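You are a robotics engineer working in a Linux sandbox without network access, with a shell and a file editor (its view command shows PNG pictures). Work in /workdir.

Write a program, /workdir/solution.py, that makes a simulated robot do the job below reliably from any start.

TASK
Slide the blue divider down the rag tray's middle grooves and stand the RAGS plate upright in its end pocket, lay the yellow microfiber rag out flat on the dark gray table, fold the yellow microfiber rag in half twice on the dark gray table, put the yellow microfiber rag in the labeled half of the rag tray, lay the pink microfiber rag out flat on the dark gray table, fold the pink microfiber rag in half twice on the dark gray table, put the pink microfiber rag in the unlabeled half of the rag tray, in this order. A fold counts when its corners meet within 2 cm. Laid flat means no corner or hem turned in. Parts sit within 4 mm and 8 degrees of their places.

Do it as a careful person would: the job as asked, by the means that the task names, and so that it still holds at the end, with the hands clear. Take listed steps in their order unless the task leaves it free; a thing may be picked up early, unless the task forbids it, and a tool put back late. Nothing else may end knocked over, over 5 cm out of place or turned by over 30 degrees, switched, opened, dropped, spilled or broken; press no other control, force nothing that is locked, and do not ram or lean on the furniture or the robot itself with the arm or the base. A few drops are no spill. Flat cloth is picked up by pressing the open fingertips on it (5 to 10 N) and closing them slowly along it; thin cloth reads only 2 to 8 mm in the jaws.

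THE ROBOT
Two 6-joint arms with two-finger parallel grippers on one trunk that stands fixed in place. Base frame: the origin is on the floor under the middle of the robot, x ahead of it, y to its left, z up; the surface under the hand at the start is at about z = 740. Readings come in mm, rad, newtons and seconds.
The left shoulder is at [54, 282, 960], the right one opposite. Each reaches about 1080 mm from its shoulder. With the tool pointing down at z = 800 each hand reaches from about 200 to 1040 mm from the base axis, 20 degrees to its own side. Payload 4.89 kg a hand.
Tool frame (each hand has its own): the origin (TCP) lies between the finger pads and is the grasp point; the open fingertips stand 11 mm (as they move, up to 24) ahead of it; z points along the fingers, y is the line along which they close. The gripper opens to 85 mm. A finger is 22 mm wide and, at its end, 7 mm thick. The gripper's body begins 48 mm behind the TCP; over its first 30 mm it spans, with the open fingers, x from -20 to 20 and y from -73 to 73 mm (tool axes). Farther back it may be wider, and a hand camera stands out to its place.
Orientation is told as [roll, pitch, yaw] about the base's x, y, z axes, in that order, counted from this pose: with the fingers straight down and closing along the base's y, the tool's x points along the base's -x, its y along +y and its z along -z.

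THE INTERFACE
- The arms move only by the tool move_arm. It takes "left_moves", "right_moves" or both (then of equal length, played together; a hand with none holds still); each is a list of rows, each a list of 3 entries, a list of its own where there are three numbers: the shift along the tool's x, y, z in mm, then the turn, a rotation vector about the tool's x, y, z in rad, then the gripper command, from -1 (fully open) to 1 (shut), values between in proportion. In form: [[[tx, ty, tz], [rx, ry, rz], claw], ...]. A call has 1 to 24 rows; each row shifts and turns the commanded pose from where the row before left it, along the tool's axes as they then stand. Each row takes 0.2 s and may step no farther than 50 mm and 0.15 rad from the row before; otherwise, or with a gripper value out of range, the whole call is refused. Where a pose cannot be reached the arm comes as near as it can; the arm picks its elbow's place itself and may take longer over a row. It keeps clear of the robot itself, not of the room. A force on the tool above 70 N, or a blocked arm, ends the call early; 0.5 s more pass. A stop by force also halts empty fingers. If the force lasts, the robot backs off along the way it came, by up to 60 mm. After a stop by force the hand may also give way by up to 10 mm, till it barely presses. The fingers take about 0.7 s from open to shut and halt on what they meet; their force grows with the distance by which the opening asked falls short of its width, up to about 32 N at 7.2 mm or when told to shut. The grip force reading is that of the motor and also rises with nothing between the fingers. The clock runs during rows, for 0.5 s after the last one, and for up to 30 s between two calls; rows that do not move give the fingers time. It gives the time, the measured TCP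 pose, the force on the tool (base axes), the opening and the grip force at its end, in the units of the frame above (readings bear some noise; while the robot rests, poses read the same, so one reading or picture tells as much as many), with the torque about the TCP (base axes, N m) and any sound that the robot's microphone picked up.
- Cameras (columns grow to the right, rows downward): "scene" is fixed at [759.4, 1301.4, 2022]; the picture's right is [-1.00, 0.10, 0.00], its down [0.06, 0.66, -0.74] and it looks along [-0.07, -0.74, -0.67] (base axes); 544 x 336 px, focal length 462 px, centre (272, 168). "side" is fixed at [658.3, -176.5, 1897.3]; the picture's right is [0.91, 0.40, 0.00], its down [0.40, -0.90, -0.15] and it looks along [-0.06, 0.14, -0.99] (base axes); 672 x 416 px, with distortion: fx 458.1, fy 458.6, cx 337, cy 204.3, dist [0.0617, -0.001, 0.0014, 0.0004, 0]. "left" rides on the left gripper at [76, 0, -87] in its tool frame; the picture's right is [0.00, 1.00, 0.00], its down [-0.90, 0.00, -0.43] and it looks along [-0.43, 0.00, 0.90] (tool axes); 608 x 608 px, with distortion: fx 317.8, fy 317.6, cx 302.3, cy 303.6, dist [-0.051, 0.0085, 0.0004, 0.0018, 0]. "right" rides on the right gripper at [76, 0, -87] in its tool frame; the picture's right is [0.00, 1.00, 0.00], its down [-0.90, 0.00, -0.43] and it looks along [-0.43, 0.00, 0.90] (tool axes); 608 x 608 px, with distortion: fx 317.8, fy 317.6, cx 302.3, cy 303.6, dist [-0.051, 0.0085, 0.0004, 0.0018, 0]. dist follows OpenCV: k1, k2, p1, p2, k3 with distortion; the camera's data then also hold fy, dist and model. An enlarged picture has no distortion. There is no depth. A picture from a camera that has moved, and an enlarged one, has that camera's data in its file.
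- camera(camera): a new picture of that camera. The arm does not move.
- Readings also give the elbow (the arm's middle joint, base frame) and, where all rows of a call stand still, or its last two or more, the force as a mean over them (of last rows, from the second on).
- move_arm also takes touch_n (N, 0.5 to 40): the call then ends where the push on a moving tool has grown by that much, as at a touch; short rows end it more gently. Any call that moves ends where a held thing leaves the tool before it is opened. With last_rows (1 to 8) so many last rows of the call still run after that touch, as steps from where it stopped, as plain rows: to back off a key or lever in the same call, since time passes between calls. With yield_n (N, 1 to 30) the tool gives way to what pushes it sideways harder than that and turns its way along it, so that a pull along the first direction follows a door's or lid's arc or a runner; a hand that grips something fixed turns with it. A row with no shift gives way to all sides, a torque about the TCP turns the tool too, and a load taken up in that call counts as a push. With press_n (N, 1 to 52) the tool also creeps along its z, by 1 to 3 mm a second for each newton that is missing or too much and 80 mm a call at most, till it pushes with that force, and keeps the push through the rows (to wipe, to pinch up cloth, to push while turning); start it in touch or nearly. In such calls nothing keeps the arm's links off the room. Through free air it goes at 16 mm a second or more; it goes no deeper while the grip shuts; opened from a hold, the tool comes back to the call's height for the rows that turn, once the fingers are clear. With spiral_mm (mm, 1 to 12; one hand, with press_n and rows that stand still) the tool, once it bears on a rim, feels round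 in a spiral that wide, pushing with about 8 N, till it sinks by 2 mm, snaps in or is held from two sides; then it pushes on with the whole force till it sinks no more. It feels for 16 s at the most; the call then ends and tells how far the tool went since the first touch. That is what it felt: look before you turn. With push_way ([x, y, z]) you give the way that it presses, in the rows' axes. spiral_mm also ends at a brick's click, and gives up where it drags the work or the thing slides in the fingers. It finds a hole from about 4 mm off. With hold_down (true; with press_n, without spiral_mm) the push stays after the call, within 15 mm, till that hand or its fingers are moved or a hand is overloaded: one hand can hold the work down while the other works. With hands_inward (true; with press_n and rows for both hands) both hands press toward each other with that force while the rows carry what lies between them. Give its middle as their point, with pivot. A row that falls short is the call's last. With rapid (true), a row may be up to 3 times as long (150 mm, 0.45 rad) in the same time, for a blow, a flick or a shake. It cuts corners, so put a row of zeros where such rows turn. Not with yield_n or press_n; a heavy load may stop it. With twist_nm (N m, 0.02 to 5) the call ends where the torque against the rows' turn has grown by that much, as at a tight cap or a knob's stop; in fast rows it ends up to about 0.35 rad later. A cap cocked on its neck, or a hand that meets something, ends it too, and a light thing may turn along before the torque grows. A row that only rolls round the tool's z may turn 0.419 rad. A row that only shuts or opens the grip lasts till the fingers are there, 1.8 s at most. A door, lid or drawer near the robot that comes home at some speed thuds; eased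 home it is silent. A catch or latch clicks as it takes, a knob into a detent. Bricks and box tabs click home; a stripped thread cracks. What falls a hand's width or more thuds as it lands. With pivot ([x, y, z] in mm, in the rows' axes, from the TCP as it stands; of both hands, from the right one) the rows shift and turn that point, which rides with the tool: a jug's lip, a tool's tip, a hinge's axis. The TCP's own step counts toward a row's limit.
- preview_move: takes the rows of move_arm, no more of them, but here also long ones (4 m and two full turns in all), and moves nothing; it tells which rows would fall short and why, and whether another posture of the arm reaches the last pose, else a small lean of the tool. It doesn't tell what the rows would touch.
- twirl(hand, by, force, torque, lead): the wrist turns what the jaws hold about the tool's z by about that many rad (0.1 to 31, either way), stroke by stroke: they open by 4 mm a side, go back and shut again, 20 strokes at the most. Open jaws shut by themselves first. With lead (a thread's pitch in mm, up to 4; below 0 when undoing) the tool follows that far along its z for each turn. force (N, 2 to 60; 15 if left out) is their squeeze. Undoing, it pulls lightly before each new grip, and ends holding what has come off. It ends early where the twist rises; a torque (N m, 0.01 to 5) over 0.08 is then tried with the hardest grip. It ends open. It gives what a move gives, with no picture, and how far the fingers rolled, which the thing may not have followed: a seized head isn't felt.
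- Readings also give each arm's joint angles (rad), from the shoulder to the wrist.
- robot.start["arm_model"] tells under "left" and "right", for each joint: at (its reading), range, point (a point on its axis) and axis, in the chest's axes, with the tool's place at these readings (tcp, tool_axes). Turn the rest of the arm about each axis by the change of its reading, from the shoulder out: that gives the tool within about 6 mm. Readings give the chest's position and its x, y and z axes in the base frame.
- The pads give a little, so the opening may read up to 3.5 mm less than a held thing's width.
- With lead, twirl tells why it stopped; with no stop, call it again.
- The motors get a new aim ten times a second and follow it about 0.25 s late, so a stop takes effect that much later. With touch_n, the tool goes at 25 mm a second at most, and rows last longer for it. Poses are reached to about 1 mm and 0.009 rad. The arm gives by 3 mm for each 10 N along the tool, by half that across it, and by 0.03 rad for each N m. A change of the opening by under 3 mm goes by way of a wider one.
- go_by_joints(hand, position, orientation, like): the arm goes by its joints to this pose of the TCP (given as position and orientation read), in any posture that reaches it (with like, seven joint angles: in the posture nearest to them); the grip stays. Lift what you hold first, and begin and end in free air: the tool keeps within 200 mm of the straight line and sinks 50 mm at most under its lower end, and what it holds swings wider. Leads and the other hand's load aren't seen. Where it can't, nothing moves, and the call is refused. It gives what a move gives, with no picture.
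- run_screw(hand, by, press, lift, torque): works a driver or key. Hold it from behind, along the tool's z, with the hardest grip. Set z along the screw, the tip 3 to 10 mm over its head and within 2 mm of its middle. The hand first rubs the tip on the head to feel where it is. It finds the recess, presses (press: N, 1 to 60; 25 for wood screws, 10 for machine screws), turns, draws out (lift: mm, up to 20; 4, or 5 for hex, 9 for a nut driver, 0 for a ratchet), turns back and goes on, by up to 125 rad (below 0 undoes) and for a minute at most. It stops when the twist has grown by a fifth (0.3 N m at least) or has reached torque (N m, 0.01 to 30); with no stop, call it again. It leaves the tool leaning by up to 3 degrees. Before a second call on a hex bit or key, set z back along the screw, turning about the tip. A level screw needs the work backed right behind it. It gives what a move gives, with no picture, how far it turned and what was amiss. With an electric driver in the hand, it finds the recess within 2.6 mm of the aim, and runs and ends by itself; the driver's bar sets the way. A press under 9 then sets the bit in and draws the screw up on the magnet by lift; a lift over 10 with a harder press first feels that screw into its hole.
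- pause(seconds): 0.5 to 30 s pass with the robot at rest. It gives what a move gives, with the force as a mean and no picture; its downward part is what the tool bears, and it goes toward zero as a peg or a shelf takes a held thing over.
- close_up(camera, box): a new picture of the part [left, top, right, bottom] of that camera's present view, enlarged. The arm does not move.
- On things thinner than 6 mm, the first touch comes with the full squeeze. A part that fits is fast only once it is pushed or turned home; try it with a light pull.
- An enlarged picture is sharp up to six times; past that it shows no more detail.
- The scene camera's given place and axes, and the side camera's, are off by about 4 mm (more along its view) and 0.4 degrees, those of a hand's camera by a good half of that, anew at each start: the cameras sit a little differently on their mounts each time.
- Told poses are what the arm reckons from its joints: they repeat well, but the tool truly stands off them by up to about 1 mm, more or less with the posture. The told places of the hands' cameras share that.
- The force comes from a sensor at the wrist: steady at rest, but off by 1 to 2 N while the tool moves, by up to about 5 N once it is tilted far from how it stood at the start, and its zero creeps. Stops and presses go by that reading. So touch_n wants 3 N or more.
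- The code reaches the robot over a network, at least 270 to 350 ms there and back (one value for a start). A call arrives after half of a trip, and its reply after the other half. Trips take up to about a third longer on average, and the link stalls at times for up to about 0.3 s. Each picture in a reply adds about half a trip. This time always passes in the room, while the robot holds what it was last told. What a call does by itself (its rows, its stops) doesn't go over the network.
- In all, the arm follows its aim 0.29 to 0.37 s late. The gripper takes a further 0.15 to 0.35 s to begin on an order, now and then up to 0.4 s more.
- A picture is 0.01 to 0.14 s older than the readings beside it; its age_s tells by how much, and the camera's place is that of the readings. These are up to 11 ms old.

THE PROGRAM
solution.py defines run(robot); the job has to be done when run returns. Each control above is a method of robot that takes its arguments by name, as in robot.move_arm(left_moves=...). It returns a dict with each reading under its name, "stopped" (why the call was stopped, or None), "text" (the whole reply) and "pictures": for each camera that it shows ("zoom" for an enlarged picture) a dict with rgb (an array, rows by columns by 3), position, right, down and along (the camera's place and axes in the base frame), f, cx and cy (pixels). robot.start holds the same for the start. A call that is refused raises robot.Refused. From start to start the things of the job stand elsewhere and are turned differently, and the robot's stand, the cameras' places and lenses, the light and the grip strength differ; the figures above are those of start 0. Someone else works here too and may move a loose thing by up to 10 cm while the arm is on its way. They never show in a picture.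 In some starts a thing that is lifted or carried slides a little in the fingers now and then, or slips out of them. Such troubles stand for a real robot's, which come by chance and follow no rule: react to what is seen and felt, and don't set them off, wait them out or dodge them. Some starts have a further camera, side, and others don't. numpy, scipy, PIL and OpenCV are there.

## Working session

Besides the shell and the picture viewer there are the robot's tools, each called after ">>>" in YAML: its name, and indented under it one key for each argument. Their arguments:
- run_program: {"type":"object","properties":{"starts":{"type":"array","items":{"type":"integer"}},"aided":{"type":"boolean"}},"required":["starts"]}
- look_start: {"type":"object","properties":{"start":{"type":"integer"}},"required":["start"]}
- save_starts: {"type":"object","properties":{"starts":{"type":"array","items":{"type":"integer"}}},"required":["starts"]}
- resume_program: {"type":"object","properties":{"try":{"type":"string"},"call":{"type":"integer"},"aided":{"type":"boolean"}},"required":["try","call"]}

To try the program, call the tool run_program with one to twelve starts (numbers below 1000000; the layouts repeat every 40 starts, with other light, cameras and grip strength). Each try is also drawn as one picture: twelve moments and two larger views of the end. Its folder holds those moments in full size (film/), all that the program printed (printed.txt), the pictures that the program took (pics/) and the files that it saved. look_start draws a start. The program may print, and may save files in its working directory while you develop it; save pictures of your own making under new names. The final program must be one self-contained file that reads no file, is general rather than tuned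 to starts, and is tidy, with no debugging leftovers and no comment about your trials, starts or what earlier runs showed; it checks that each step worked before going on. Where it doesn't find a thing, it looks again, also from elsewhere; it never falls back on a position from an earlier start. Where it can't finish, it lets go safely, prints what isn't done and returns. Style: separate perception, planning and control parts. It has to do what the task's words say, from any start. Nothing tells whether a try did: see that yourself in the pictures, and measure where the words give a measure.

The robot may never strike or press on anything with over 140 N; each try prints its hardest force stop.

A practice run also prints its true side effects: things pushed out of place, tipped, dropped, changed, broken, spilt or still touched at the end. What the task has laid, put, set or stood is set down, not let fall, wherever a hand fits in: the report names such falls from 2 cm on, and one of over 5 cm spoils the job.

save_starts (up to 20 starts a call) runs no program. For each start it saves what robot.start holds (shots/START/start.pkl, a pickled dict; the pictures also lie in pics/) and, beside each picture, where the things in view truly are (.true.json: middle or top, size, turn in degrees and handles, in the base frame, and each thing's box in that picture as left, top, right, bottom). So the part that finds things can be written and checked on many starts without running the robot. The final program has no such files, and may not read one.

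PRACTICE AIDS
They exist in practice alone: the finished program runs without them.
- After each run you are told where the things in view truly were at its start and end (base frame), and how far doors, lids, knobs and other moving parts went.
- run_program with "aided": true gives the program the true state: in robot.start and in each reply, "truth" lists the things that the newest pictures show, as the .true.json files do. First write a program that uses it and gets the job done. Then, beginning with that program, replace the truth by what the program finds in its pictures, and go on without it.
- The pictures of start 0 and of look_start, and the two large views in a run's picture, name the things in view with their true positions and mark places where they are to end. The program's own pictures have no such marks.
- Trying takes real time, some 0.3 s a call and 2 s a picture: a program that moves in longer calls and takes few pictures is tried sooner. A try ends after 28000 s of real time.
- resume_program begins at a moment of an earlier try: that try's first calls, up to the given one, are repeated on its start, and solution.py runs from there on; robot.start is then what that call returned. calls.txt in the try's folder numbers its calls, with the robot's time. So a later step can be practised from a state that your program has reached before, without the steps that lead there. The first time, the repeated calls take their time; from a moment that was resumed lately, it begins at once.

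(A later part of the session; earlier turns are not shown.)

```bash
cd /workdir; cat src/f0_part_ctl.py
```

```text
# ---------------------------------------------------------------- control: the flat parts

CARRY_Z = 885.0
NUDGES = ((0, 0), (0, 0), (0, 0), (0, 0.7), (0, -0.7), (0.8, 0), (-0.8, 0))


class PartWork:
    """The right hand's work of taking a part from the holder to its place on the tray."""

    def __init__(self, arms, scene, part):
        self.arms, self.scene, self.part = arms, scene, part
        self.flip = self.offset = 0.0

    def draw_nearer(self):
        """Shifts the tray and the holder, if the upright hand doesn't reach the part's places in them."""
        scene, part = self.scene, self.part
        for _ in range(4):
            tray, holder = scene.tray, scene.holder
            for_tray = reach_shift(grip_pose(part, part.seated(tray)).raised(50), tray, [holder], scene.table)
            for_holder = reach_shift(grip_pose(part, part.standing(holder)).raised(30), holder, [tray], scene.table)
            dev.note('nearer', for_tray, for_holder)  #dev
            if for_tray is not None:
                scene.drag("tray", for_tray)
            elif for_holder is not None:
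                scene.drag("holder", for_holder)
            else:
                return
        raise Trouble("the tray or the holder stays out of reach")

    def holds(self):
        return "right" in self.arms.loaded and self.arms.width("right") > 1

    def holds_by_top(self):
        return self.holds() and abs(self.arms.width("right") - self.part.thickness) < 2.5

    def grip(self, standing):
        """Grips the upright part by its top edge and lifts it."""
        arms, part = self.arms, self.part
        flip, self.flip = plan_flips(part, standing, part.seated(self.scene.tray))
        grip = grip_pose(part, standing, flip)
        arms.go({"right": aloft("right", grip.but(opening=26), grip.point[2] + part.grip + 12)})
        arms.must({"right": [grip.but(opening=26, rows=8)]}, touch_n=8)
        arms.must({"right": [grip.but(opening=10), grip.but(rows=2)]})
        arms.loaded.add("right")
        if not self.holds_by_top():
            self.let_go()
            raise Trouble(f"the fingers miss the {part.name}")
        self.offset = (grip.point - arms.pose("right").point) @ grip.axes[:, 0]
        arms.look("right"); dev.keep('gripped'); dev.note('offset', round(self.offset, 2))  #dev
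        arms.must({"right": [grip.raised(28).but(rows=4), aloft("right", grip, CARRY_Z)]}, speed=150)

    def take_from_holder(self):
        scene, part = self.scene, self.part
        for _ in range(3):
            self.draw_nearer()
            expected = part.standing(scene.holder)
            yaw = expected.angle + plan_flips(part, expected, part.seated(scene.tray))[0]
            over = expected.world([0, 0, expected.size[2]]) - at_height(direction(yaw) * (part.length - 70) / 2, 0)
            standing = measure_standing(self.arms.look_from("right", overhead("right", over, 110, yaw)), part, expected)
            dev.keep('see_' + part.name); dev.note('standing', standing and (standing.middle, round(np.degrees(standing.angle), 2), standing.middle - expected.middle))  #dev
            if standing:
                return self.grip(standing)
            scene.find_holder()
        raise Trouble(f"the {part.name} is not in its holder")

    def take_fallen(self, near):
        """Takes the part from wherever it has got to. False if its face isn't seen."""
        scene, part = self.scene, self.part
        other = DIVIDER.seated(scene.tray) if part is PLATE else PLATE.standing(scene.holder)
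        blocks = [*tray_walls(scene.tray), scene.holder, other, scene.table.wall]
        for _ in range(4):
            slab = scene.find_part(part, near)
            if slab is None:
                return False
            if part is DIVIDER and slab.axes[1, 2] < 0:
                slab = slab.moved(0, UP * np.pi)
            if slab.axes[1, 2] > 0.9:
                top = slab.world([0, PART_HEIGHT / 2]) - slab.axes[2] * part.thickness / 2
                self.grip(part.upright(top, slab.angle, top[2] - TABLE_Z))
                return True
            pinch = plan_pinch(part, slab, blocks)
            if pinch:
                self.take_lying(slab, pinch)
                return True
            self.arms.rub({"right": plan_freeing(part, slab, blocks, scene.table)}, 40, 5)
            near = slab.middle
        raise Trouble(f"the fallen {part.name} can't be freed")

    def pinch_up(self, slab, pinch):
        """Lifts a lying part by its long edges, with a light squeeze from which it doesn't spring."""
        arms = self.arms
        arms.go({"right": pinch.pose(slab, -60)})
        arms.must({"right": [pinch.pose(slab, -14)]})
        arms.move({"right": [pinch.pose(slab, 9, rows=10)]}, touch_n=4)
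        depth = (slab.middle - arms.pose("right").tips) @ slab.axes[2]
        shut = pinch.pose(slab, depth, PART_HEIGHT).but(opening=PART_HEIGHT - 3)
        arms.must({"right": [shut.but(rows=6), shut.but(rows=3)]})
        dev.result('pinch', round(depth, 1), (slab.axes[:, 2] * 10).round(), arms.width("right"), arms.reading['right_grasp_force'])  #dev
        arms.loaded.add("right")
        arms.must({"right": [shut.raised(15).but(rows=3), aloft("right", shut, CARRY_Z)]}, speed=120)
        return shut.opening

    def take_lying(self, slab, pinch):
        """Lays the part with its top edge out over the table's edge, and grips it by that."""
        arms, scene, part = self.arms, self.scene, self.part
        rags = [hull(scene.find_rag(colour)) for colour in ("yellow", "pink")]
        goal, path = plan_edge_grip(part, pinch, scene.table.front, scene.blocks, rags)
        laid = pinch.pose(goal, part.thickness, PART_HEIGHT).but(opening=self.pinch_up(slab, pinch))
        arms.go({"right": aloft("right", laid, CARRY_Z, AHEAD * 90)})
        if abs(arms.width("right") - PART_HEIGHT) > 1.7:
            arms.loaded.clear()
            raise Trouble(f"the {part.name} has slipped out of the fingers")
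        arms.must({"right": [laid.raised(60)]}, speed=120)
        self.lower(laid.raised(15), laid.raised(-4))
        self.let_go()
        arms.go({"right": path[0]})
        arms.look("right"); dev.keep('edge_' + part.name)  #dev
        arms.move({"right": path[1:]}, speed=120)
        arms.loaded.add("right")
        arms.look("right"); dev.keep('edged_' + part.name)  #dev
        arms.must({"right": [aloft("right", path[-1].raised(20), 0, AHEAD * 60),
                             aloft("right", path[-1].but(lean=UPRIGHT), CARRY_Z, AHEAD * 100)]}, speed=120)
        self.flip = plan_flips(part, part.seated(scene.tray), part.seated(scene.tray))[1]

    def lower(self, start, goal):
        """Lowers the part slowly till it touches. Returns by how much it stays above the goal."""
        for _ in range(2):
            self.arms.must({"right": [start]})
            now = self.arms.pose("right"); dev.note('  start', ((now.point - start.point) @ start.axes * 10).round(), round(wrap(now.yaw - start.yaw) * 1e3), (now.lean - start.lean) * 1e3)  #dev
        self.arms.move({"right": [goal.but(rows=int(norm(goal.point - start.point) / 1.8))]}, touch_n=3.5)
        if not self.holds():
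            raise Trouble(f"the {self.part.name} has slipped out of the fingers")
        now = self.arms.pose("right"); dev.note('  ended', ((now.point - goal.point) @ goal.axes * 10).round(), round(wrap(now.yaw - goal.yaw) * 1e3), now.lean * 1e3, self.arms.reading['right_moment'])  #dev
        return self.arms.pose("right").point[2] - goal.point[2]

    def insert(self, seat):
        """Lowers the part into its place. False if it catches on the way."""
        start = seat.raised(64 + PART_HEIGHT - self.part.seat_top)
        if self.part is PLATE:
            over, dipped, righting = corner_first(seat)
            if self.lower(over, dipped) > 2:
                return False
            self.arms.must({"right": righting})
            self.arms.look("right"); dev.keep('righted'); dev.result('righted', self.arms.force("right"))  #dev
            start = righting[-1].but()
        short = self.lower(start, seat.raised(-6)) - 6
        dev.result(self.part.name, 'short', round(short, 1))  #dev
        return short < 16

    def let_go(self):
        """The fingers first open by so little that the part settles between them."""
        pose, width = self.arms.aim("right"), max(self.arms.width("right"), self.part.thickness)
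        self.arms.loaded.clear()
        loose = pose.but(opening=width + 3.5)
        self.arms.move({"right": [loose, loose.but(rows=5), pose.but(opening=width + 19, rows=4)]})
        self.arms.rise(["right"], 50)

    def lower_into_tray(self):
        """Lowers the part onto the tray's floor. Returns the pose in which the hand grips a part that stands there."""
        part, tray = self.part, self.scene.tray
        standing = part.upright(tray.world([0 if part is DIVIDER else 95, 0, 0]), tray.angle, 3 + PART_HEIGHT)
        pose = grip_pose(part, standing, plan_flips(part, standing, standing)[0])
        self.arms.go({"right": aloft("right", pose, CARRY_Z)})
        self.lower(pose.raised(36), pose.raised(-36))
        return pose

    def grip_anew(self):
        """Lets the part stand on the tray's floor between loosened fingers, till they have it square by its middle."""
        arms, part = self.arms, self.part
        self.offset = 0.0
        for _ in range(3):
            grip = self.lower_into_tray()
            grip = grip.but(point=grip.point + grip.axes[:, 0] * self.offset)
            loose = arms.aim("right").but(opening=part.thickness + 3.5)
            arms.move({"right": [loose, loose.but(rows=5)]})
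            arms.move({"right": [grip.but(opening=loose.opening, rows=5), grip.but(rows=4)]})
            arms.must({"right": [grip.raised(30).but(rows=4)]})
            if not self.holds_by_top():
                raise Trouble(f"the {part.name} has slipped out of the fingers")
            self.offset = offset_in_hand(arms.look("right"), part, arms.pose("right"))
            dev.keep('anew_' + part.name); dev.result('anew', round(self.offset, 1), dev.in_hand(arms, part))  #dev
            if abs(self.offset) < 3:
                return

    def aim(self):
        """Holds the part over its place and measures the tray. Returns the pose in which the part is seated."""
        arms, scene, part = self.arms, self.scene, self.part
        for _ in range(4):
            seated = part.seated(scene.tray)
            inward = -direction(scene.tray.angle) * (0 if part is DIVIDER else 18)
            picture = arms.look_from("right", aloft("right", grip_pose(part, seated, self.flip), CARRY_Z, inward))
            tray = measure_block(picture, brightness, scene.tray)
            dev.keep('hover'); dev.note('tray', tray and (tray.middle - scene.tray.middle, round(np.degrees(tray.angle - scene.tray.angle), 2)))  #dev
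            if tray and norm(part.seated(tray).middle - seated.middle) < 6:
                scene.tray = tray
                seat = grip_pose(part, part.seated(tray), self.flip)
                return seat.but(point=seat.point - seat.axes[:, 0] * self.offset)
            scene.find_tray()
        raise Trouble("the tray can't be measured")

    def is_seated(self):
        """Seen from the side, against the tray's white floor, the top edge tells both place and height."""
        scene, part = self.scene, self.part
        seated = part.seated(scene.tray)
        views = [viewpoint("right", seated.world([0, 0, seated.size[2]]), 110, scene.tray.angle + np.pi + slew)
                 for slew in (0, 0.3, -0.3)]
        picture = self.arms.look_from("right", max(views, key=lambda pose: within_reach("right", pose)))
        scene.tray = measure_block(picture, brightness, scene.tray) or scene.tray
        seated = part.seated(scene.tray)
        seen = measure_block(picture, part.feature, seated)
        dev.keep('seated'); dev.result(part.name, 'seen', seen and (turned(seen.middle - seated.middle, -seated.angle), round(np.degrees(seen.angle - seated.angle), 1)))  #dev
        return (seen is not None and (abs(turned(seen.middle - seated.middle, -seated.angle)) < [8, 2.5]).all()
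                and abs(seen.angle - seated.angle) < 0.05)

    def put_down(self):
        """Leaves in the tray what the hand may still hold."""
        if self.holds():
            self.lower_into_tray()
            self.let_go()
        self.arms.loaded.clear()

    def take_again(self):
        """After trouble, gets a true hold of the part, wherever it is. False if it sits in its place after all."""
        near = self.arms.pose("right").point
        if not self.holds_by_top():
            self.put_down()
        self.scene.find_tray()
        if not self.holds():
            if self.is_seated():
                return False
            if not self.take_fallen(near):
                self.take_from_holder()
        self.grip_anew()
        return True

    def install(self, attempt):
        arms, part = self.arms, self.part
        if not attempt:
            self.take_from_holder()
            dev.mishap(self)  #dev
        elif not self.take_again():
            return
        seat = self.aim()
        if not self.insert(seat.but(point=seat.point + seat.axes[:, :2] @ NUDGES[attempt])):
            arms.look("right"); dev.keep('stuck')  #dev
            arms.must({"right": [aloft("right", seat, CARRY_Z)]}, speed=100)
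            raise Trouble(f"the {part.name} catches on an edge")
        self.let_go()
        if not self.is_seated():
            raise Trouble(f"the {part.name} doesn't sit in its place")

    def fit(self):
        try:
            retried(self.install, len(NUDGES))
        finally:
            self.put_down()
```

```bash
cd /workdir; cat src/a_base.py src/b1_pictures.py src/e1_arms.py src/g_job.py
```

```text
"""Fits the rag tray's divider and plate, then flattens, folds and stows two rags.

Parts of this file: geometry, perception, planning, control, the job.
Lengths are in mm, angles in rad and forces in N, all in the robot's base frame.
"""
import copy
import itertools
import re
from typing import Callable, NamedTuple

import cv2
import numpy as np
from scipy import ndimage, optimize
from scipy.spatial.transform import Rotation

TABLE_Z = 740.0
HANDS = ("left", "right")
SIDE = {"left": 1, "right": -1}


class Trouble(Exception):
    """A step did not go as planned."""


# ---------------------------------------------------------------- geometry

UP = np.array([0.0, 0.0, 1.0])
AHEAD = np.array([1.0, 0.0])
LEFT = np.array([0.0, 1.0])
UPRIGHT = np.zeros(2)
TOOL_DOWN = np.diag([-1.0, 1.0, -1.0])


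def norm(v):
    return np.linalg.norm(v, axis=-1)


def unit(v):
    v = np.asarray(v, float)
    return v / np.maximum(norm(v), 1e-9)[..., None]


def across(v):
    """The level vector v, turned by a quarter turn to the left."""
    return np.stack([-v[..., 1], v[..., 0]], -1)


def heading(v):
    return np.arctan2(v[..., 1], v[..., 0])


def direction(angle):
    return np.stack([np.cos(angle), np.sin(angle)], -1)


def wrap(angle):
    return (angle + np.pi) % (2 * np.pi) - np.pi


def at_height(xy, z):
    xy = np.asarray(xy, float)[..., :2]
    return np.concatenate([xy, np.broadcast_to(z, xy.shape[:-1])[..., None]], -1)


def turn(rotation_vector):
    return cv2.Rodrigues(np.asarray(rotation_vector, float))[0]


def rectangle(middle, angle, length, width):
    along = direction(angle)
    signs = np.array([[1, 1], [-1, 1], [-1, -1], [1, -1]]) / 2
    return middle[:2] + signs @ np.array([along * length, across(along) * width])


def turned(v, angle):
    return v * np.cos(angle) + across(v) * np.sin(angle)


def box_middle(points):
    return (points.min(0) + points.max(0)) / 2


def hull(points):
    return cv2.convexHull(np.asarray(points, np.float32))[:, 0].astype(float)


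def gap_between(first, second):
    """The widest straight gap between two convex polygons; below zero where they overlap."""
    normals = unit(across(np.vstack([np.roll(p, 1, 0) - p for p in (first, second)])))
    a, b = first @ normals.T, second @ normals.T
    return np.maximum(b.min(0) - a.max(0), a.min(0) - b.max(0)).max()


class Block(NamedTuple):
    """A box that stands on the table, with its length along `angle`."""
    middle: np.ndarray
    angle: float
    size: np.ndarray

    @property
    def outline(self):
        return rectangle(self.middle, self.angle, *self.size[:2])

    def reversed(self):
        return self._replace(angle=wrap(self.angle + np.pi))

    def facing(self, angle):
        """The same box, with the end that points nearer to this angle as its front end."""
        return self if np.cos(self.angle - angle) > 0 else self.reversed()

    def shifted(self, by):
        return self._replace(middle=self.middle + by)

    def world(self, points):
        """Points given along, across and above the box's middle on the table, in the base frame."""
        points = np.asarray(points, float)
        return at_height(self.middle + turned(points[..., :2], self.angle), TABLE_Z + points[..., 2])

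    def distance(self, points):
        local = at_height(abs(turned(points[..., :2] - self.middle, -self.angle)), points[..., 2] - TABLE_Z)
        return norm(np.maximum(local - self.size * [0.5, 0.5, 1], 0))


def tip_reach(opening):
    """How far the fingertips stand ahead of the TCP at this opening."""
    return np.sqrt(57.3 ** 2 - (opening / 2 - 5.5) ** 2) - 32.8


class Pose(NamedTuple):
    """A hand's pose: turned by yaw, then with its wrist leant toward `lean` by that vector's length."""
    point: np.ndarray
    yaw: float = 0.0
    lean: np.ndarray = UPRIGHT
    opening: float = 85.0
    rows: int = 1

    @property
    def axes(self):
        return turn(at_height(across(self.lean), 0)) @ turn(UP * self.yaw) @ TOOL_DOWN

    @property
    def tips(self):
        return self.point + self.axes[:, 2] * tip_reach(self.opening)

    def but(self, **changes):
        return self._replace(**{"rows": 1, **changes})

    def raised(self, by):
        return self.but(point=self.point + UP * by)

    def above(self, z):
        return self.raised(max(0.0, z - self.point[2]))

    def toward(self, other, share):
        return Pose(*(a + (b - a) * share for a, b in zip(self[:4], other[:4])))


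def yaw_and_lean(axes):
    lean = -unit(axes[:2, 2]) * np.arctan2(norm(axes[:2, 2]), -axes[2, 2])
    return heading((turn(at_height(across(lean), 0)).T @ axes @ TOOL_DOWN)[:, 0]), lean


def tipped(yaw, lean, more):
    """Yaw and lean of a hand that is leant once more."""
    new_yaw, new_lean = yaw_and_lean(turn(at_height(across(more), 0)) @ Pose(None, yaw, lean).axes)
    return yaw + wrap(new_yaw - yaw), new_lean


def tips_at(xy, height, yaw, lean=UPRIGHT, opening=0.0, rows=1):
    """The pose with the fingertips' middle over xy and their lowest edge at this height over the table."""
    axes = Pose(None, yaw, lean).axes
    sag = 11 * abs(axes[2, 0]) + (opening / 2 + 7) * abs(axes[2, 1])
    point = at_height(xy, TABLE_Z + height + sag) - axes[:, 2] * tip_reach(opening)
    return Pose(point, yaw, lean, opening, rows)


def closing_along(way):
    """The yaw at which the fingers close along this way; half a turn more does so too."""
    return heading(way) - np.pi / 2


# ---------------------------------------------------------------- perception: pictures

class Picture:
    """A picture with its camera's model."""

    def __init__(self, data):
        self.rgb = np.ascontiguousarray(data["rgb"])
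        self.eye = np.array(data["position"], float)
        self.axes = unit([data["right"], data["down"], data["along"]])
        self.focal = np.array([data["f"], data.get("fy", data["f"])], float)
        self.centre = np.array([data["cx"], data["cy"]], float)
        self.dist = np.array(data.get("dist", np.zeros(5)), float)
        self.size = np.array(self.rgb.shape[1::-1])

    def corrected(self, fix):
        """The picture with its camera shifted (mm) and turned (rad) along its own axes."""
        other = copy.copy(self)
        other.eye, other.axes = self.eye + fix[:3] @ self.axes, turn(fix[3:]) @ self.axes
        return other

    def _distorted(self, flat):
        k1, k2, p1, p2, k3 = self.dist
        x, y = flat[..., 0], flat[..., 1]
        r = np.minimum(x * x + y * y, 3)
        gain = 1 + r * (k1 + r * (k2 + r * k3))
        return np.stack([x * gain + 2 * p1 * x * y + p2 * (r + 2 * x * x),
                         y * gain + p1 * (r + 2 * y * y) + 2 * p2 * x * y], -1)

    def pixels(self, points):
        seen = (np.asarray(points, float) - self.eye) @ self.axes.T
        return self.centre + self.focal * self._distorted(seen[..., :2] / np.maximum(seen[..., 2:], 1e-3))

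    def rays(self, pixels):
        flat = wanted = (np.asarray(pixels, float) - self.centre) / self.focal
        for _ in range(6):
            flat = flat + wanted - self._distorted(flat)
        return at_height(flat, 1.0) @ self.axes

    def on_level(self, pixels, z):
        rays = self.rays(pixels)
        return self.eye[:2] + rays[..., :2] * ((z - self.eye[2]) / rays[..., 2:])

    def shows(self, points):
        pixels = self.pixels(points)
        return ((pixels > 3) & (pixels < self.size - 4)).all(-1)

    def colours(self, points, image=None):
        pixels = self.pixels(points).astype(np.float32)
        return cv2.remap(self.rgb if image is None else image, pixels[..., 0], pixels[..., 1], cv2.INTER_LINEAR)

    def box_round(self, points):
        pixels = self.pixels(points)
        half = min(np.ptp(pixels, axis=0).max(), self.size.min()) / 2
        middle = np.clip(box_middle(pixels), half, self.size - half)
        return [*(middle - half), *(middle + half)]


class TopView:
    """A picture redrawn as a map of one level, with +x up and +y to the left."""

    def __init__(self, picture, middle, half, z=TABLE_Z + 2, grain=1.0):
        self.middle, self.grain = np.array(middle[:2], float), grain
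        self.half = np.ceil(np.broadcast_to(half, 2) / grain)
        rows, columns = np.mgrid[:2 * self.half[0], :2 * self.half[1]]
        self.points = self.world(np.stack([columns, rows], -1))
        self.rgb = picture.colours(at_height(self.points, z))
        self.shown = picture.shows(at_height(self.points, z))

    def world(self, pixels):
        return self.middle - (np.asarray(pixels, float)[..., ::-1] - self.half) * self.grain
    def pixel(self, points): return (self.half - (np.asarray(points, float)[..., :2] - self.middle) / self.grain)[..., ::-1]  #dev


def colour_mask(rgb, colour):
    r, g, b = np.moveaxis(cv2.GaussianBlur(rgb, (0, 0), 0.7).astype(np.float32) + 4, -1, 0)
    if colour == "yellow":
        return (b < 0.56 * g) & (g > 0.78 * r) & (g < 1.2 * r) & (g > 30)
    return (g < 0.78 * r) & (b > 1.02 * g) & (r > 40)


def largest_outline(mask):
    closed = cv2.morphologyEx(mask.astype(np.uint8), cv2.MORPH_CLOSE, np.ones((3, 3)))
    contours, _ = cv2.findContours(closed, cv2.RETR_EXTERNAL, cv2.CHAIN_APPROX_NONE)
    return max(contours, key=cv2.contourArea)[:, 0] if contours else None


# ---------------------------------------------------------------- control: the arms

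def each(things, pick):
    return {h: pick(thing) for h, thing in things.items()}


class Arms:
    """Plays paths of poses on the robot and keeps its newest readings."""

    def __init__(self, robot):
        self.robot = robot
        self.reading = robot.start
        self.fixes = {h: np.zeros(6) for h in HANDS}
        self.loaded = set()
        self.asked = {h: 0.0 if self.width(h) < 12 else min(85.0, self.width(h)) for h in HANDS}

    def width(self, hand):
        return self.reading[hand + "_gripper_width"]

    def force(self, hand):
        return np.array(self.reading[hand + "_ft_force"])

    def pose(self, hand):
        axes = Rotation.from_euler("xyz", self.reading[hand + "_orientation"]).as_matrix() @ TOOL_DOWN
        point = np.array(self.reading[hand + "_position"], float)
        return unwound(hand, Pose(point, *yaw_and_lean(axes), self.asked[hand]))

    def aim(self, hand):
        """The commanded pose: the measured one, less what the arm gives to a load."""
        pose, force = self.pose(hand), self.force(hand)
        if norm(force) < 4:
            return pose
        return pose.but(point=pose.point - pose.axes @ ([0.15, 0.15, 0.3] * (force @ pose.axes)))

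    def aims(self):
        return {h: self.aim(h) for h in HANDS}

    @staticmethod
    def _rows(hands, poses):
        return {h + "_moves": [
            [((b[h].point - a[h].point) @ a[h].axes).tolist(),
             Rotation.from_matrix(a[h].axes.T @ b[h].axes).as_rotvec().tolist(),
             float(np.clip(1 - b[h].opening / 42.5, -1, 1))] for a, b in zip(poses, poses[1:])] for h in hands}

    def move(self, paths, speed=220, **options):
        """Plays the paths. Returns None if they were played to their ends, else what ended them."""
        rapid = {"rapid": True} if speed > 240 else {}
        starts = self.aims()
        poses = [starts, *steps(starts, paths, speed / 5, 0.33 if rapid else 0.135)]
        for first in range(0, len(poses) - 1, 24):
            part = poses[first:first + 25]
            self.reading = self.robot.move_arm(**self._rows(paths, part), **rapid, **options)
            why = self.reading["stopped"] or "".join(re.findall(r".*out of reach.*", self.reading["text"]))
            row = re.search(r"row (\d+)", why)
            last = part[min(int(row[1]), len(part) - 1)] if row else part[-1]
            self.asked.update({h: last[h].opening for h in paths})
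            dev.moved(self, paths, len(part) - 1, why, options)  #dev
            if why:
                return why
        return None

    def look(self, hand, box=None):
        if box is None:
            data = self.robot.camera(camera=hand)["pictures"][hand]
        else:
            data = self.robot.close_up(camera=hand, box=[int(round(b)) for b in box])["pictures"]["zoom"]
        return Picture(data).corrected(self.fixes.get(hand, np.zeros(6)))

    def must(self, paths, **options):
        why = self.move(paths, **options)
        if why:
            raise Trouble(why)

    def rise(self, hands, by):
        """Lifts empty hands off what they touch."""
        goals = {h: [self.aim(h).raised(by)] for h in hands}
        if "left the tool" in (self.move(goals) or ""):
            self.move(goals)

    def go(self, goals, still=()):
        """Takes the hands to their goals through free air. One with no goal goes to rest, unless it is to be still."""
        starts = self.aims()
        goals = {h: goals.get(h) or rest_pose(h, goals.values()) for h in HANDS if h not in still}
        goals.update({h: goals[h].but(opening=self.asked[h]) for h in self.loaded})
        for paths in ways_through_air(starts, goals):
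            if passable(starts, paths):
                return self.must(paths, speed=220 if self.loaded else 420)
        raise Trouble("no clear way for the arms")

    def look_from(self, hand, pose):
        self.go({hand: pose})
        return self.look(hand)

    def drag(self, paths, speed, force=6):
        """Sets fingertips on a thing and moves it along with them."""
        self.go({h: aloft(h, path[0].raised(70), TABLE_Z) for h, path in paths.items()})
        self.must(each(paths, lambda p: p[:1]))
        self.must(each(paths, lambda p: [p[0].but(rows=5)]), press_n=force)
        sunk = {h: self.aim(h).point[2] - path[0].point[2] for h, path in paths.items()}
        self.move({h: [pose.raised(sunk[h]) for pose in path[1:]] for h, path in paths.items()}, speed, press_n=force)

    def rub(self, paths, speed=130, force=6):
        """Drags a thing and lifts the fingertips off it."""
        self.drag(paths, speed, force)
        self.rise(paths, 70)


# ---------------------------------------------------------------- the job

def prepare_for_rags(arms, scene):
    scene.choose_work_places()
    retried(ClothWork(arms, scene, "pink").park)


def run(robot):
    robot = dev.Spy(robot)  #dev
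    arms = Arms(robot)
    scene = Scene(arms)
    todo = [
        ("find the tray and the holder", lambda: retried(scene.survey)),
        ("slide the divider down the tray's grooves", PartWork(arms, scene, DIVIDER).fit),
        ("stand the plate in the tray's pocket", PartWork(arms, scene, PLATE).fit),
        ("put back what was drawn nearer", lambda: retried(scene.put_back)),
        ("make room on the table", lambda: prepare_for_rags(arms, scene)),
        ("flatten, fold and stow the yellow rag", lambda: ClothWork(arms, scene, "yellow").put_away(labeled=True)),
        ("flatten, fold and stow the pink rag", lambda: ClothWork(arms, scene, "pink").put_away(labeled=False)),
    ]
    try:
        while todo:
            todo[0][1]()
            todo.pop(0)
        print("The job is done.")
    except (Trouble, robot.Refused) as trouble:
        dev.result('TROUBLE', trouble); dev.note('TROUBLE', trouble)  #dev
        print(f"Stopped: {trouble}.\nNot done: " + "; ".join(name for name, _ in todo) + ".")
    try:
        retried(lambda _: arms.go({}), 2)
    except (Trouble, robot.Refused) as trouble:
        print(f"The hands are not back at rest: {trouble}.")
    dev.result('end', arms.reading['clock'])  #dev
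```

```bash
cd /workdir; cat src/f1_cloth_ctl.py
```

```text
# ---------------------------------------------------------------- control: cloth

class ClothWork:
    """The hands' work on one rag.

    `layers` is how it was last seen to lie (0: anyhow), `way` is where its end or corner faces that is to be taken
    next, and `loose` is the hand on whose side the corners of that end lie open."""

    def __init__(self, arms, scene, colour):
        self.arms, self.scene, self.colour = arms, scene, colour
        self.middle = box_middle(scene.find_rag(colour))
        self.layers, self.way, self.loose = 0, -AHEAD, None

    def view(self):
        """Looks at the rag from right above, wherever it has got to."""
        for _ in range(3):
            over = self.middle
            self.arms.go({"left": viewpoint("left", at_height(over + [5, 0], TABLE_Z), 305)})
            wide = self.arms.look("left")
            outline = rag_outline(wide, self.colour, over, 400, 2.0)
            self.middle = box_middle(self.scene.find_rag(self.colour) if outline is None else outline)
            if outline is not None and norm(self.middle - over) < 75:
                break
        else:
            raise Trouble(f"the {self.colour} rag can't be seen from above")
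        margin = outline + 22 * unit(outline - self.middle)
        view = RagView(self.arms.look("left", wide.box_round(at_height(margin, TABLE_Z))), self.colour, self.middle)
        dev.keep(dev.caller() + '_' + self.colour[0].upper(), self.colour)  #dev
        return view

    def holds(self, hands):
        return all(self.arms.width(h) > 0.8 for h in hands)

    def check_hold(self, hands):
        if not self.holds(hands):
            raise Trouble("the fingers hold nothing")

    def slide(self, start, goal, swing, line, pivot=None):
        """Shifts and turns the rag with open fingertips pressed on it. Wide turns are made well within the table."""
        if pivot is None:
            pivot = self.scene.spot if abs(swing) > 0.35 else start
        path = upright_slide("left", (start, pivot, goal), swing, line)
        if path is None:
            raise Trouble("the rag is out of reach")
        self.arms.rub({"left": path})
        self.middle = goal + turned(self.middle - start, swing)

    def park(self, _attempt):
        """Slides the rag to the back of the table, unless it leaves room to work on the other where it is."""
        table = self.scene.table
        for _ in range(2):
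            view = self.view()
            outline = view.outline - view.centroid
            if view.outline[:, 0].min() > table.front + 350:
                return
            swing = min(np.linspace(-1.2, 1.2, 9), key=lambda a: max(np.ptp(turned(outline, a)[:, 0]), 215) + 10 * abs(a))
            goal = np.array([table.back - 15 - turned(outline, swing)[:, 0].max(),
                             max(view.centroid[1], self.scene.holder.outline[:, 1].max() + 150)])
            self.slide(view.centroid, goal, swing, LEFT, view.centroid)

    def to_edge(self, view, locate, target):
        """Moves the rag till the end that is to be taken next juts out over the table's edge, round the target.

        locate(view, way) tells the way in which that end truly faces, and its corners. The last stretch is a pull at
        that end, which keeps the cloth smooth. Returns the last view."""
        for _ in range(6):
            way, ends = locate(view, self.way)
            middle, swing = ends.mean(0), wrap(np.pi - heading(way))
            wide = norm(ends[0] - ends[-1]) > 200
            dev.note('to_edge', (ends - target).ravel(), round(swing, 2))  #dev
            aligned = abs(swing) < 0.2 and abs(middle[1] - target[1]) < 25 and middle[0] > target[0] - 6
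            if aligned and (ends[:, 0].max() if wide else middle[0]) < target[0] + 6:
                return view
            draw = aligned and wide and plan_draw(
                {h: (end + EDGE_OFFSET * [1, -SIDE[h]], [target[0], end[1]] + EDGE_OFFSET * [1, -SIDE[h]], 0.0)
                 for h, end in zip(HANDS, ends[::-1])}, self.scene.blocks)
            if draw:
                self.arms.rub(draw, 80)
            elif aligned:
                start = middle - way * 70
                self.slide(start, start + AHEAD * (target[0] - middle[0]), swing / 2, across(way))
            else:
                goal = target + AHEAD * STAGE + turned(view.centroid - middle, swing)
                self.slide(view.centroid, goal, swing, across(way) if wide else way)
            self.way = -AHEAD
            view = self.view()
        raise Trouble("the rag does not come to the table's edge")

    def side_to_edge(self, view, target):
        """Slides the side that is to be taken next out over the table's edge. Returns its corners and the far ones."""
        lengths = side_lengths(view.frame(self.way))[[0, 2], None]

        def locate(seen, way):
            frame = seen.frame(way)
            ways = unit(frame[[0, 3]] - frame[[1, 2]])
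            return unit(ways.sum(0)), frame[[1, 2]] + ways * lengths

        view = self.to_edge(view, locate, target)
        return locate(view, -AHEAD)[1], view.frame()[[1, 2]]

    def plan(self, grips, then):
        clamps = plan_clamps(grips, self.scene.blocks, then)
        if clamps is None:
            raise Trouble("the rag's end is out of reach")
        dev.note('clamps', *[np.round([*c.tips, *c[1:]], 2).tolist() for c in clamps.values()])  #dev
        return clamps

    def clamp(self, clamps, layers, still=()):
        """Shuts the fingers on the cloth at the table's edge. If a hand gets none, all come away open again."""
        paths = each(clamps, lambda c: c.path(layers))
        self.arms.go(each(paths, lambda p: p[0]), still)
        if not self.arms.move(each(paths, lambda p: p[1:]), speed=150) and self.holds(clamps):
            return True
        self.arms.move(each(paths, lambda p: p[5::-1]), speed=150)
        return False

    def clamp_in_turn(self, clamps):
        """With both fingertips on the rag, clamps it so that one hand always keeps it from sliding off the table.

        If a hand gets no cloth, the other takes the rag back onto the table and lets go."""
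        arms = self.arms
        pin = arms.aim("right")
        arms.move({"right": [pin.but(rows=2)]}, press_n=6, hold_down=True)
        arms.rise(["left"], 50)
        if not self.clamp({"left": clamps["left"]}, 1, still=["right"]):
            arms.move({"right": [pin.but(point=pin.point + [120, 0, 0])]}, 100, press_n=6)
            arms.rise(["right"], 70)
            return False
        arms.rise(["right"], 50)
        if not self.clamp({"right": clamps["right"]}, 1, still=["left"]):
            arms.go({}, still=["left"])
            clamp = clamps["left"]
            arms.move({"left": [clamp.pose(clamp.tips + AHEAD * 80, 110, clamp.slant / 2),
                                *clamp.turn_over(clamp.tips + AHEAD * 250, 0)]}, speed=150)
            return False
        return True

    def stretch(self):
        """Draws the hands apart till the hanging rag is taut. Returns each hand's y, eased off a little."""
        arms, y = self.arms, self.scene.spot[1]
        arms.move({h: [pose.but(point=pose.point + [0, y + SIDE[h] * 150 - pose.tips[1], 0], rows=12)]
                   for h, pose in arms.aims().items()}, touch_n=4)
        dev.note('span', round(arms.pose("left").tips[1] - arms.pose("right").tips[1]))  #dev
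        return {h: arms.pose(h).tips[1] - SIDE[h] * 4 for h in HANDS}

    def spread(self, draw, corners, overhang, inset):
        """Draws two corners out over the table's edge, clamps them, lets the rag hang and draws it onto the table."""
        arms, front = self.arms, self.scene.table.front
        grips = {h: (np.array([front + 3, y - SIDE[h] * inset]), overhang + 3) for h, y in corners.items()}
        clamps = self.plan(grips, lambda hand, clamp: spread_paths(hand, clamp, front, clamp.tips[1]))
        arms.drag(draw, 100)
        if not self.clamp_in_turn(clamps):
            return
        arms.must({h: spread_paths(h, c, front, c.tips[1] - SIDE[h] * 8)[0] for h, c in clamps.items()})
        paths = {h: spread_paths(h, clamps[h], front, y) for h, y in self.stretch().items()}
        arms.must(each(paths, lambda p: p[1]), speed=180)
        arms.move(each(paths, lambda p: p[2]), speed=150)

    def brush(self, view):
        """Turns back the corner of which most is missing. False if no hand gets there."""
        frame = view.frame()
        missing = view.missing(frame)
        corner = frame[np.argmax(missing)]
        plan = plan_brush(corner, unit(frame.mean(0) - corner), 2 * missing.max() + 28, self.scene.blocks)
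        if plan:
            hand, path = plan
            self.arms.go({hand: path[0]})
            self.arms.must({hand: path[1:]}, speed=80)
        return plan is not None

    def lay_flat(self, attempt):
        """Turns the rag's best side to the robot, draws it straight and spreads the rag from it, till it is flat."""
        scene, front, y = self.scene, self.scene.table.front, self.scene.spot[1]
        brushes = draws = spreads = 0
        for step in range(24):
            view = self.view()
            if view.is_flat():
                self.layers, self.way, self.loose = 1, -AHEAD, None
                dev.flat(self)  #dev
                return view
            if view.outline[:, 0].min() < front:
                start = np.maximum(view.centroid, [front + 60, -np.inf])
                self.slide(start, start + AHEAD * (front + 50 - view.outline[:, 0].min()), 0.0, LEFT)
                continue
            if attempt and not step:
                self.slide(view.centroid, scene.spot, 0.3, LEFT)
                continue
            if brushes and view.is_square() and self.brush(view):
                brushes -= 1
                continue
            doubled = spreads and view.area < 0.6 * RAG_SIDE ** 2
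            overhang, inset = (11.0, 13.0) if doubled else (OVERHANG, GRIP_INSET)
            side = best_side(view, -AHEAD, 0.8 if step and draws < 2 else 0.3)
            swing, middle = wrap(np.pi - heading(side.outward)), side.first.point + side.chord / 2
            straight = side.bulge < 25 and side.belly < 14 and norm(side.chord) > 255
            ready = (straight or draws >= 2) and abs(swing) < 0.35 and norm(middle - [front + 45, y]) < 100
            moves = (straightening(side, front - overhang, y, EDGE_OFFSET) if ready
                     else straightening(side, front + 20 + side.belly / 2, y, CORNER_OFFSET))
            paths = abs(swing) < 0.7 and plan_draw(moves, scene.blocks)
            dev.note('draw', round(side.trust, 2), len(side.points), side.chord, round(side.bulge), round(side.belly), round(swing, 2), ready, bool(paths), doubled)  #dev
            if not paths:
                start = view.centroid + 0.35 * (side.points[len(side.points) // 2] - view.centroid)
                self.slide(start, scene.spot + [40, 0], swing, unit(side.chord))
                draws = 0
                continue
            self.middle, draws = np.array([front + 160, y]), draws + 1
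            if ready:
                self.spread(paths, {h: goal[1] + SIDE[h] * EDGE_OFFSET[1] for h, (_, goal, _) in moves.items()}, overhang, inset)
                brushes, draws, spreads = 2, 0, spreads + 1
            else:
                self.arms.rub(paths, 100)
        raise Trouble("the rag does not come to lie flat")

    def free_corner(self, hand, expected):
        """The corner of the rag's free end on this hand's side, as its camera sees it while the rag is doubled back."""
        view = RagView(self.arms.look(hand), self.colour, expected + [25, -SIDE[hand] * 20], (55, 90))
        dev.keep('free_' + self.colour[0].upper(), self.colour)  #dev
        return view.frame()[0 if hand == "right" else 3]

    def fold(self, view, attempt):
        """Folds the end that is to be taken next onto the other end. Returns the view after it."""
        arms, front, layers = self.arms, self.scene.table.front, self.layers
        near, far = self.side_to_edge(view, np.array([front - FOLD_OVERHANG - 3 * attempt, self.scene.fold_y[layers]]))
        insets = fold_insets(self.loose)
        clamps = self.plan(fold_grips(near, far, front, insets), lambda hand, clamp: fold_paths(clamp, front, layers))
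        if not self.clamp(clamps, layers):
            raise Trouble("the fingers miss the rag's end")
        self.layers = 0
        paths = each(clamps, lambda c: fold_paths(c, front, layers))
        arms.must(each(paths, lambda p: p[0]))
        arms.must(each(paths, lambda p: p[1]), speed=160)
        self.check_hold(clamps)
        corners = {h: self.free_corner(h, free_end(c, front) + LEFT * SIDE[h] * insets[h]) for h, c in clamps.items()}
        dev.result('free', *[corners[h] - free_end(c, front) - LEFT * SIDE[h] * insets[h] for h, c in clamps.items()])  #dev
        ends = fold_ends(clamps, corners, self.loose)
        paths = {h: fold_paths(c, front, layers, ends[h]) for h, c in clamps.items()}
        arms.must(each(paths, lambda p: p[2]), speed=100)
        arms.move(each(paths, lambda p: p[3]), speed=150)
        self.middle = (corners["left"] + corners["right"]) / 2 + AHEAD * RAG_SIDE / 4
        view = self.view()
        dev.folded(self, layers)  #dev
        if not view.is_folded(2 * layers):
            raise Trouble("the rag's corners don't meet")
        self.layers = 2 * layers
        if layers == 1:
            self.choose_end(view)
        else:
            self.way = unit(LEFT * SIDE[self.loose] - AHEAD)
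        return view

    def choose_end(self, view):
        """Of the rag folded once, takes the end whose corners lie flatter: they come out on top."""
        frame, rises = view.frame(), {}
        for hand, corner, far in (("left", frame[0], frame[1]), ("right", frame[3], frame[2])):
            along = unit(far - corner)
            outward = -SIDE[hand] * across(along)
            pose = slanting_view(hand, at_height(corner + along * 35, TABLE_Z), outward)
            if followable(hand, [pose], self.scene.blocks):
                rises[hand] = corner_rise(self.arms.look_from(hand, pose), self.colour, corner, along, outward)
                dev.keep('rise_' + self.colour[0].upper(), self.colour)  #dev
        dev.result('rise', *[round(float(r), 1) for r in rises.values()])  #dev
        self.loose = min(HANDS, key=lambda hand: rises.get(hand, 5.0))
        self.way = -LEFT * SIDE[self.loose]

    def stow(self, view, labeled, attempt):
        """Takes the folded rag by its loose corners and lays it in this half of the tray."""
        arms, scene, front = self.arms, self.scene, self.scene.table.front

        def diagonal(seen, way):
            near, _, far, _ = seen.frame(turned(way, -np.pi / 4))
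            return far, near - far

        length = norm(diagonal(view, self.way)[1])

        def locate(seen, way):
            far, along = diagonal(seen, way)
            return unit(along), (far + unit(along) * length)[None]

        view = self.to_edge(view, locate, np.array([front - 34 - 3 * attempt, min(scene.spot[1], 100)]))
        way, (corner,) = locate(view, -AHEAD)
        bite = (front + 3 - corner[0]) / -way[0]
        clamp = self.plan({"right": (corner + AHEAD * bite, bite)}, lambda hand, c: [hoist_path(c, length)])["right"]
        if not self.clamp({"right": clamp}, 4):
            raise Trouble("the fingers miss the rag's corner")
        self.layers = 0
        arms.must({"right": hoist_path(clamp, length)}, speed=150)
        arms.loaded.add("right")
        stowing = plan_stowing(clamp, scene.find_tray(), scene.half_middle(labeled), length)
        dev.keep('hanging')  #dev
        arms.go({"right": stowing.lay[0]})
        self.check_hold(["right"])
        arms.must({"right": stowing.lay[1:]}, speed=100)
        arms.loaded.clear()
        arms.move({"right": stowing.leave})
        arms.look("right"); dev.keep('laid_' + self.colour[0].upper(), self.colour); dev.laid(self)  #dev
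        arms.rub({"right": stowing.draw}, 40, 5)
        arms.move({"right": stowing.pat}, speed=120)

    def check_stowed(self, labeled):
        arms, tray, middle = self.arms, self.scene.tray, self.scene.half_middle(labeled)
        picture = arms.look_from("right", overhead("right", at_height(middle, TABLE_Z), 240, crosswise(tray)))
        view = RagView(picture, self.colour, middle, 200)
        reach = abs(turned(view.outline - middle, -tray.angle)).max()
        dev.keep('tray_' + self.colour[0].upper(), self.colour); dev.stowed(self, reach, turned(view.centroid - middle, -tray.angle))  #dev
        if reach > 102 or not view.is_folded(4):
            raise Trouble("the rag doesn't lie folded in its half of the tray")

    def set_down(self):
        """Lays on the table what cloth the hands may still hold."""
        arms, (x, y) = self.arms, self.scene.spot
        arms.loaded.clear()
        held = {h: pose for h, pose in arms.aims().items() if pose.opening < 1 and self.holds([h])}
        if held:
            y -= np.mean([pose.tips[1] for pose in held.values()])
            paths = {h: [held_at(h, xy, height, pose.yaw) for xy, height in (
                (pose.tips[:2], 310), ([x - 60, pose.tips[1] + y], 310), ([x + 60, pose.tips[1] + y], 15))]
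                for h, pose in held.items()}
            for _ in range(2):
                if not arms.move(paths, speed=150):
                    break
            arms.move({h: [arms.aim(h).but(opening=30, rows=3)] for h in held})
            arms.rise(held, 80)

    def put_away(self, labeled):
        """Flattens, folds and stows the rag. After trouble it goes on from the way in which the rag then lies."""
        def go_on(attempt):
            try:
                view = self.view() if self.layers > 1 else None
                if view is None or not view.is_folded(self.layers):
                    view = self.lay_flat(attempt)
                while self.layers < 4:
                    view = self.fold(view, attempt % 3)
                self.stow(view, labeled, attempt % 3)
            finally:
                self.set_down()

        retried(go_on, 4)
        self.check_stowed(labeled)
```

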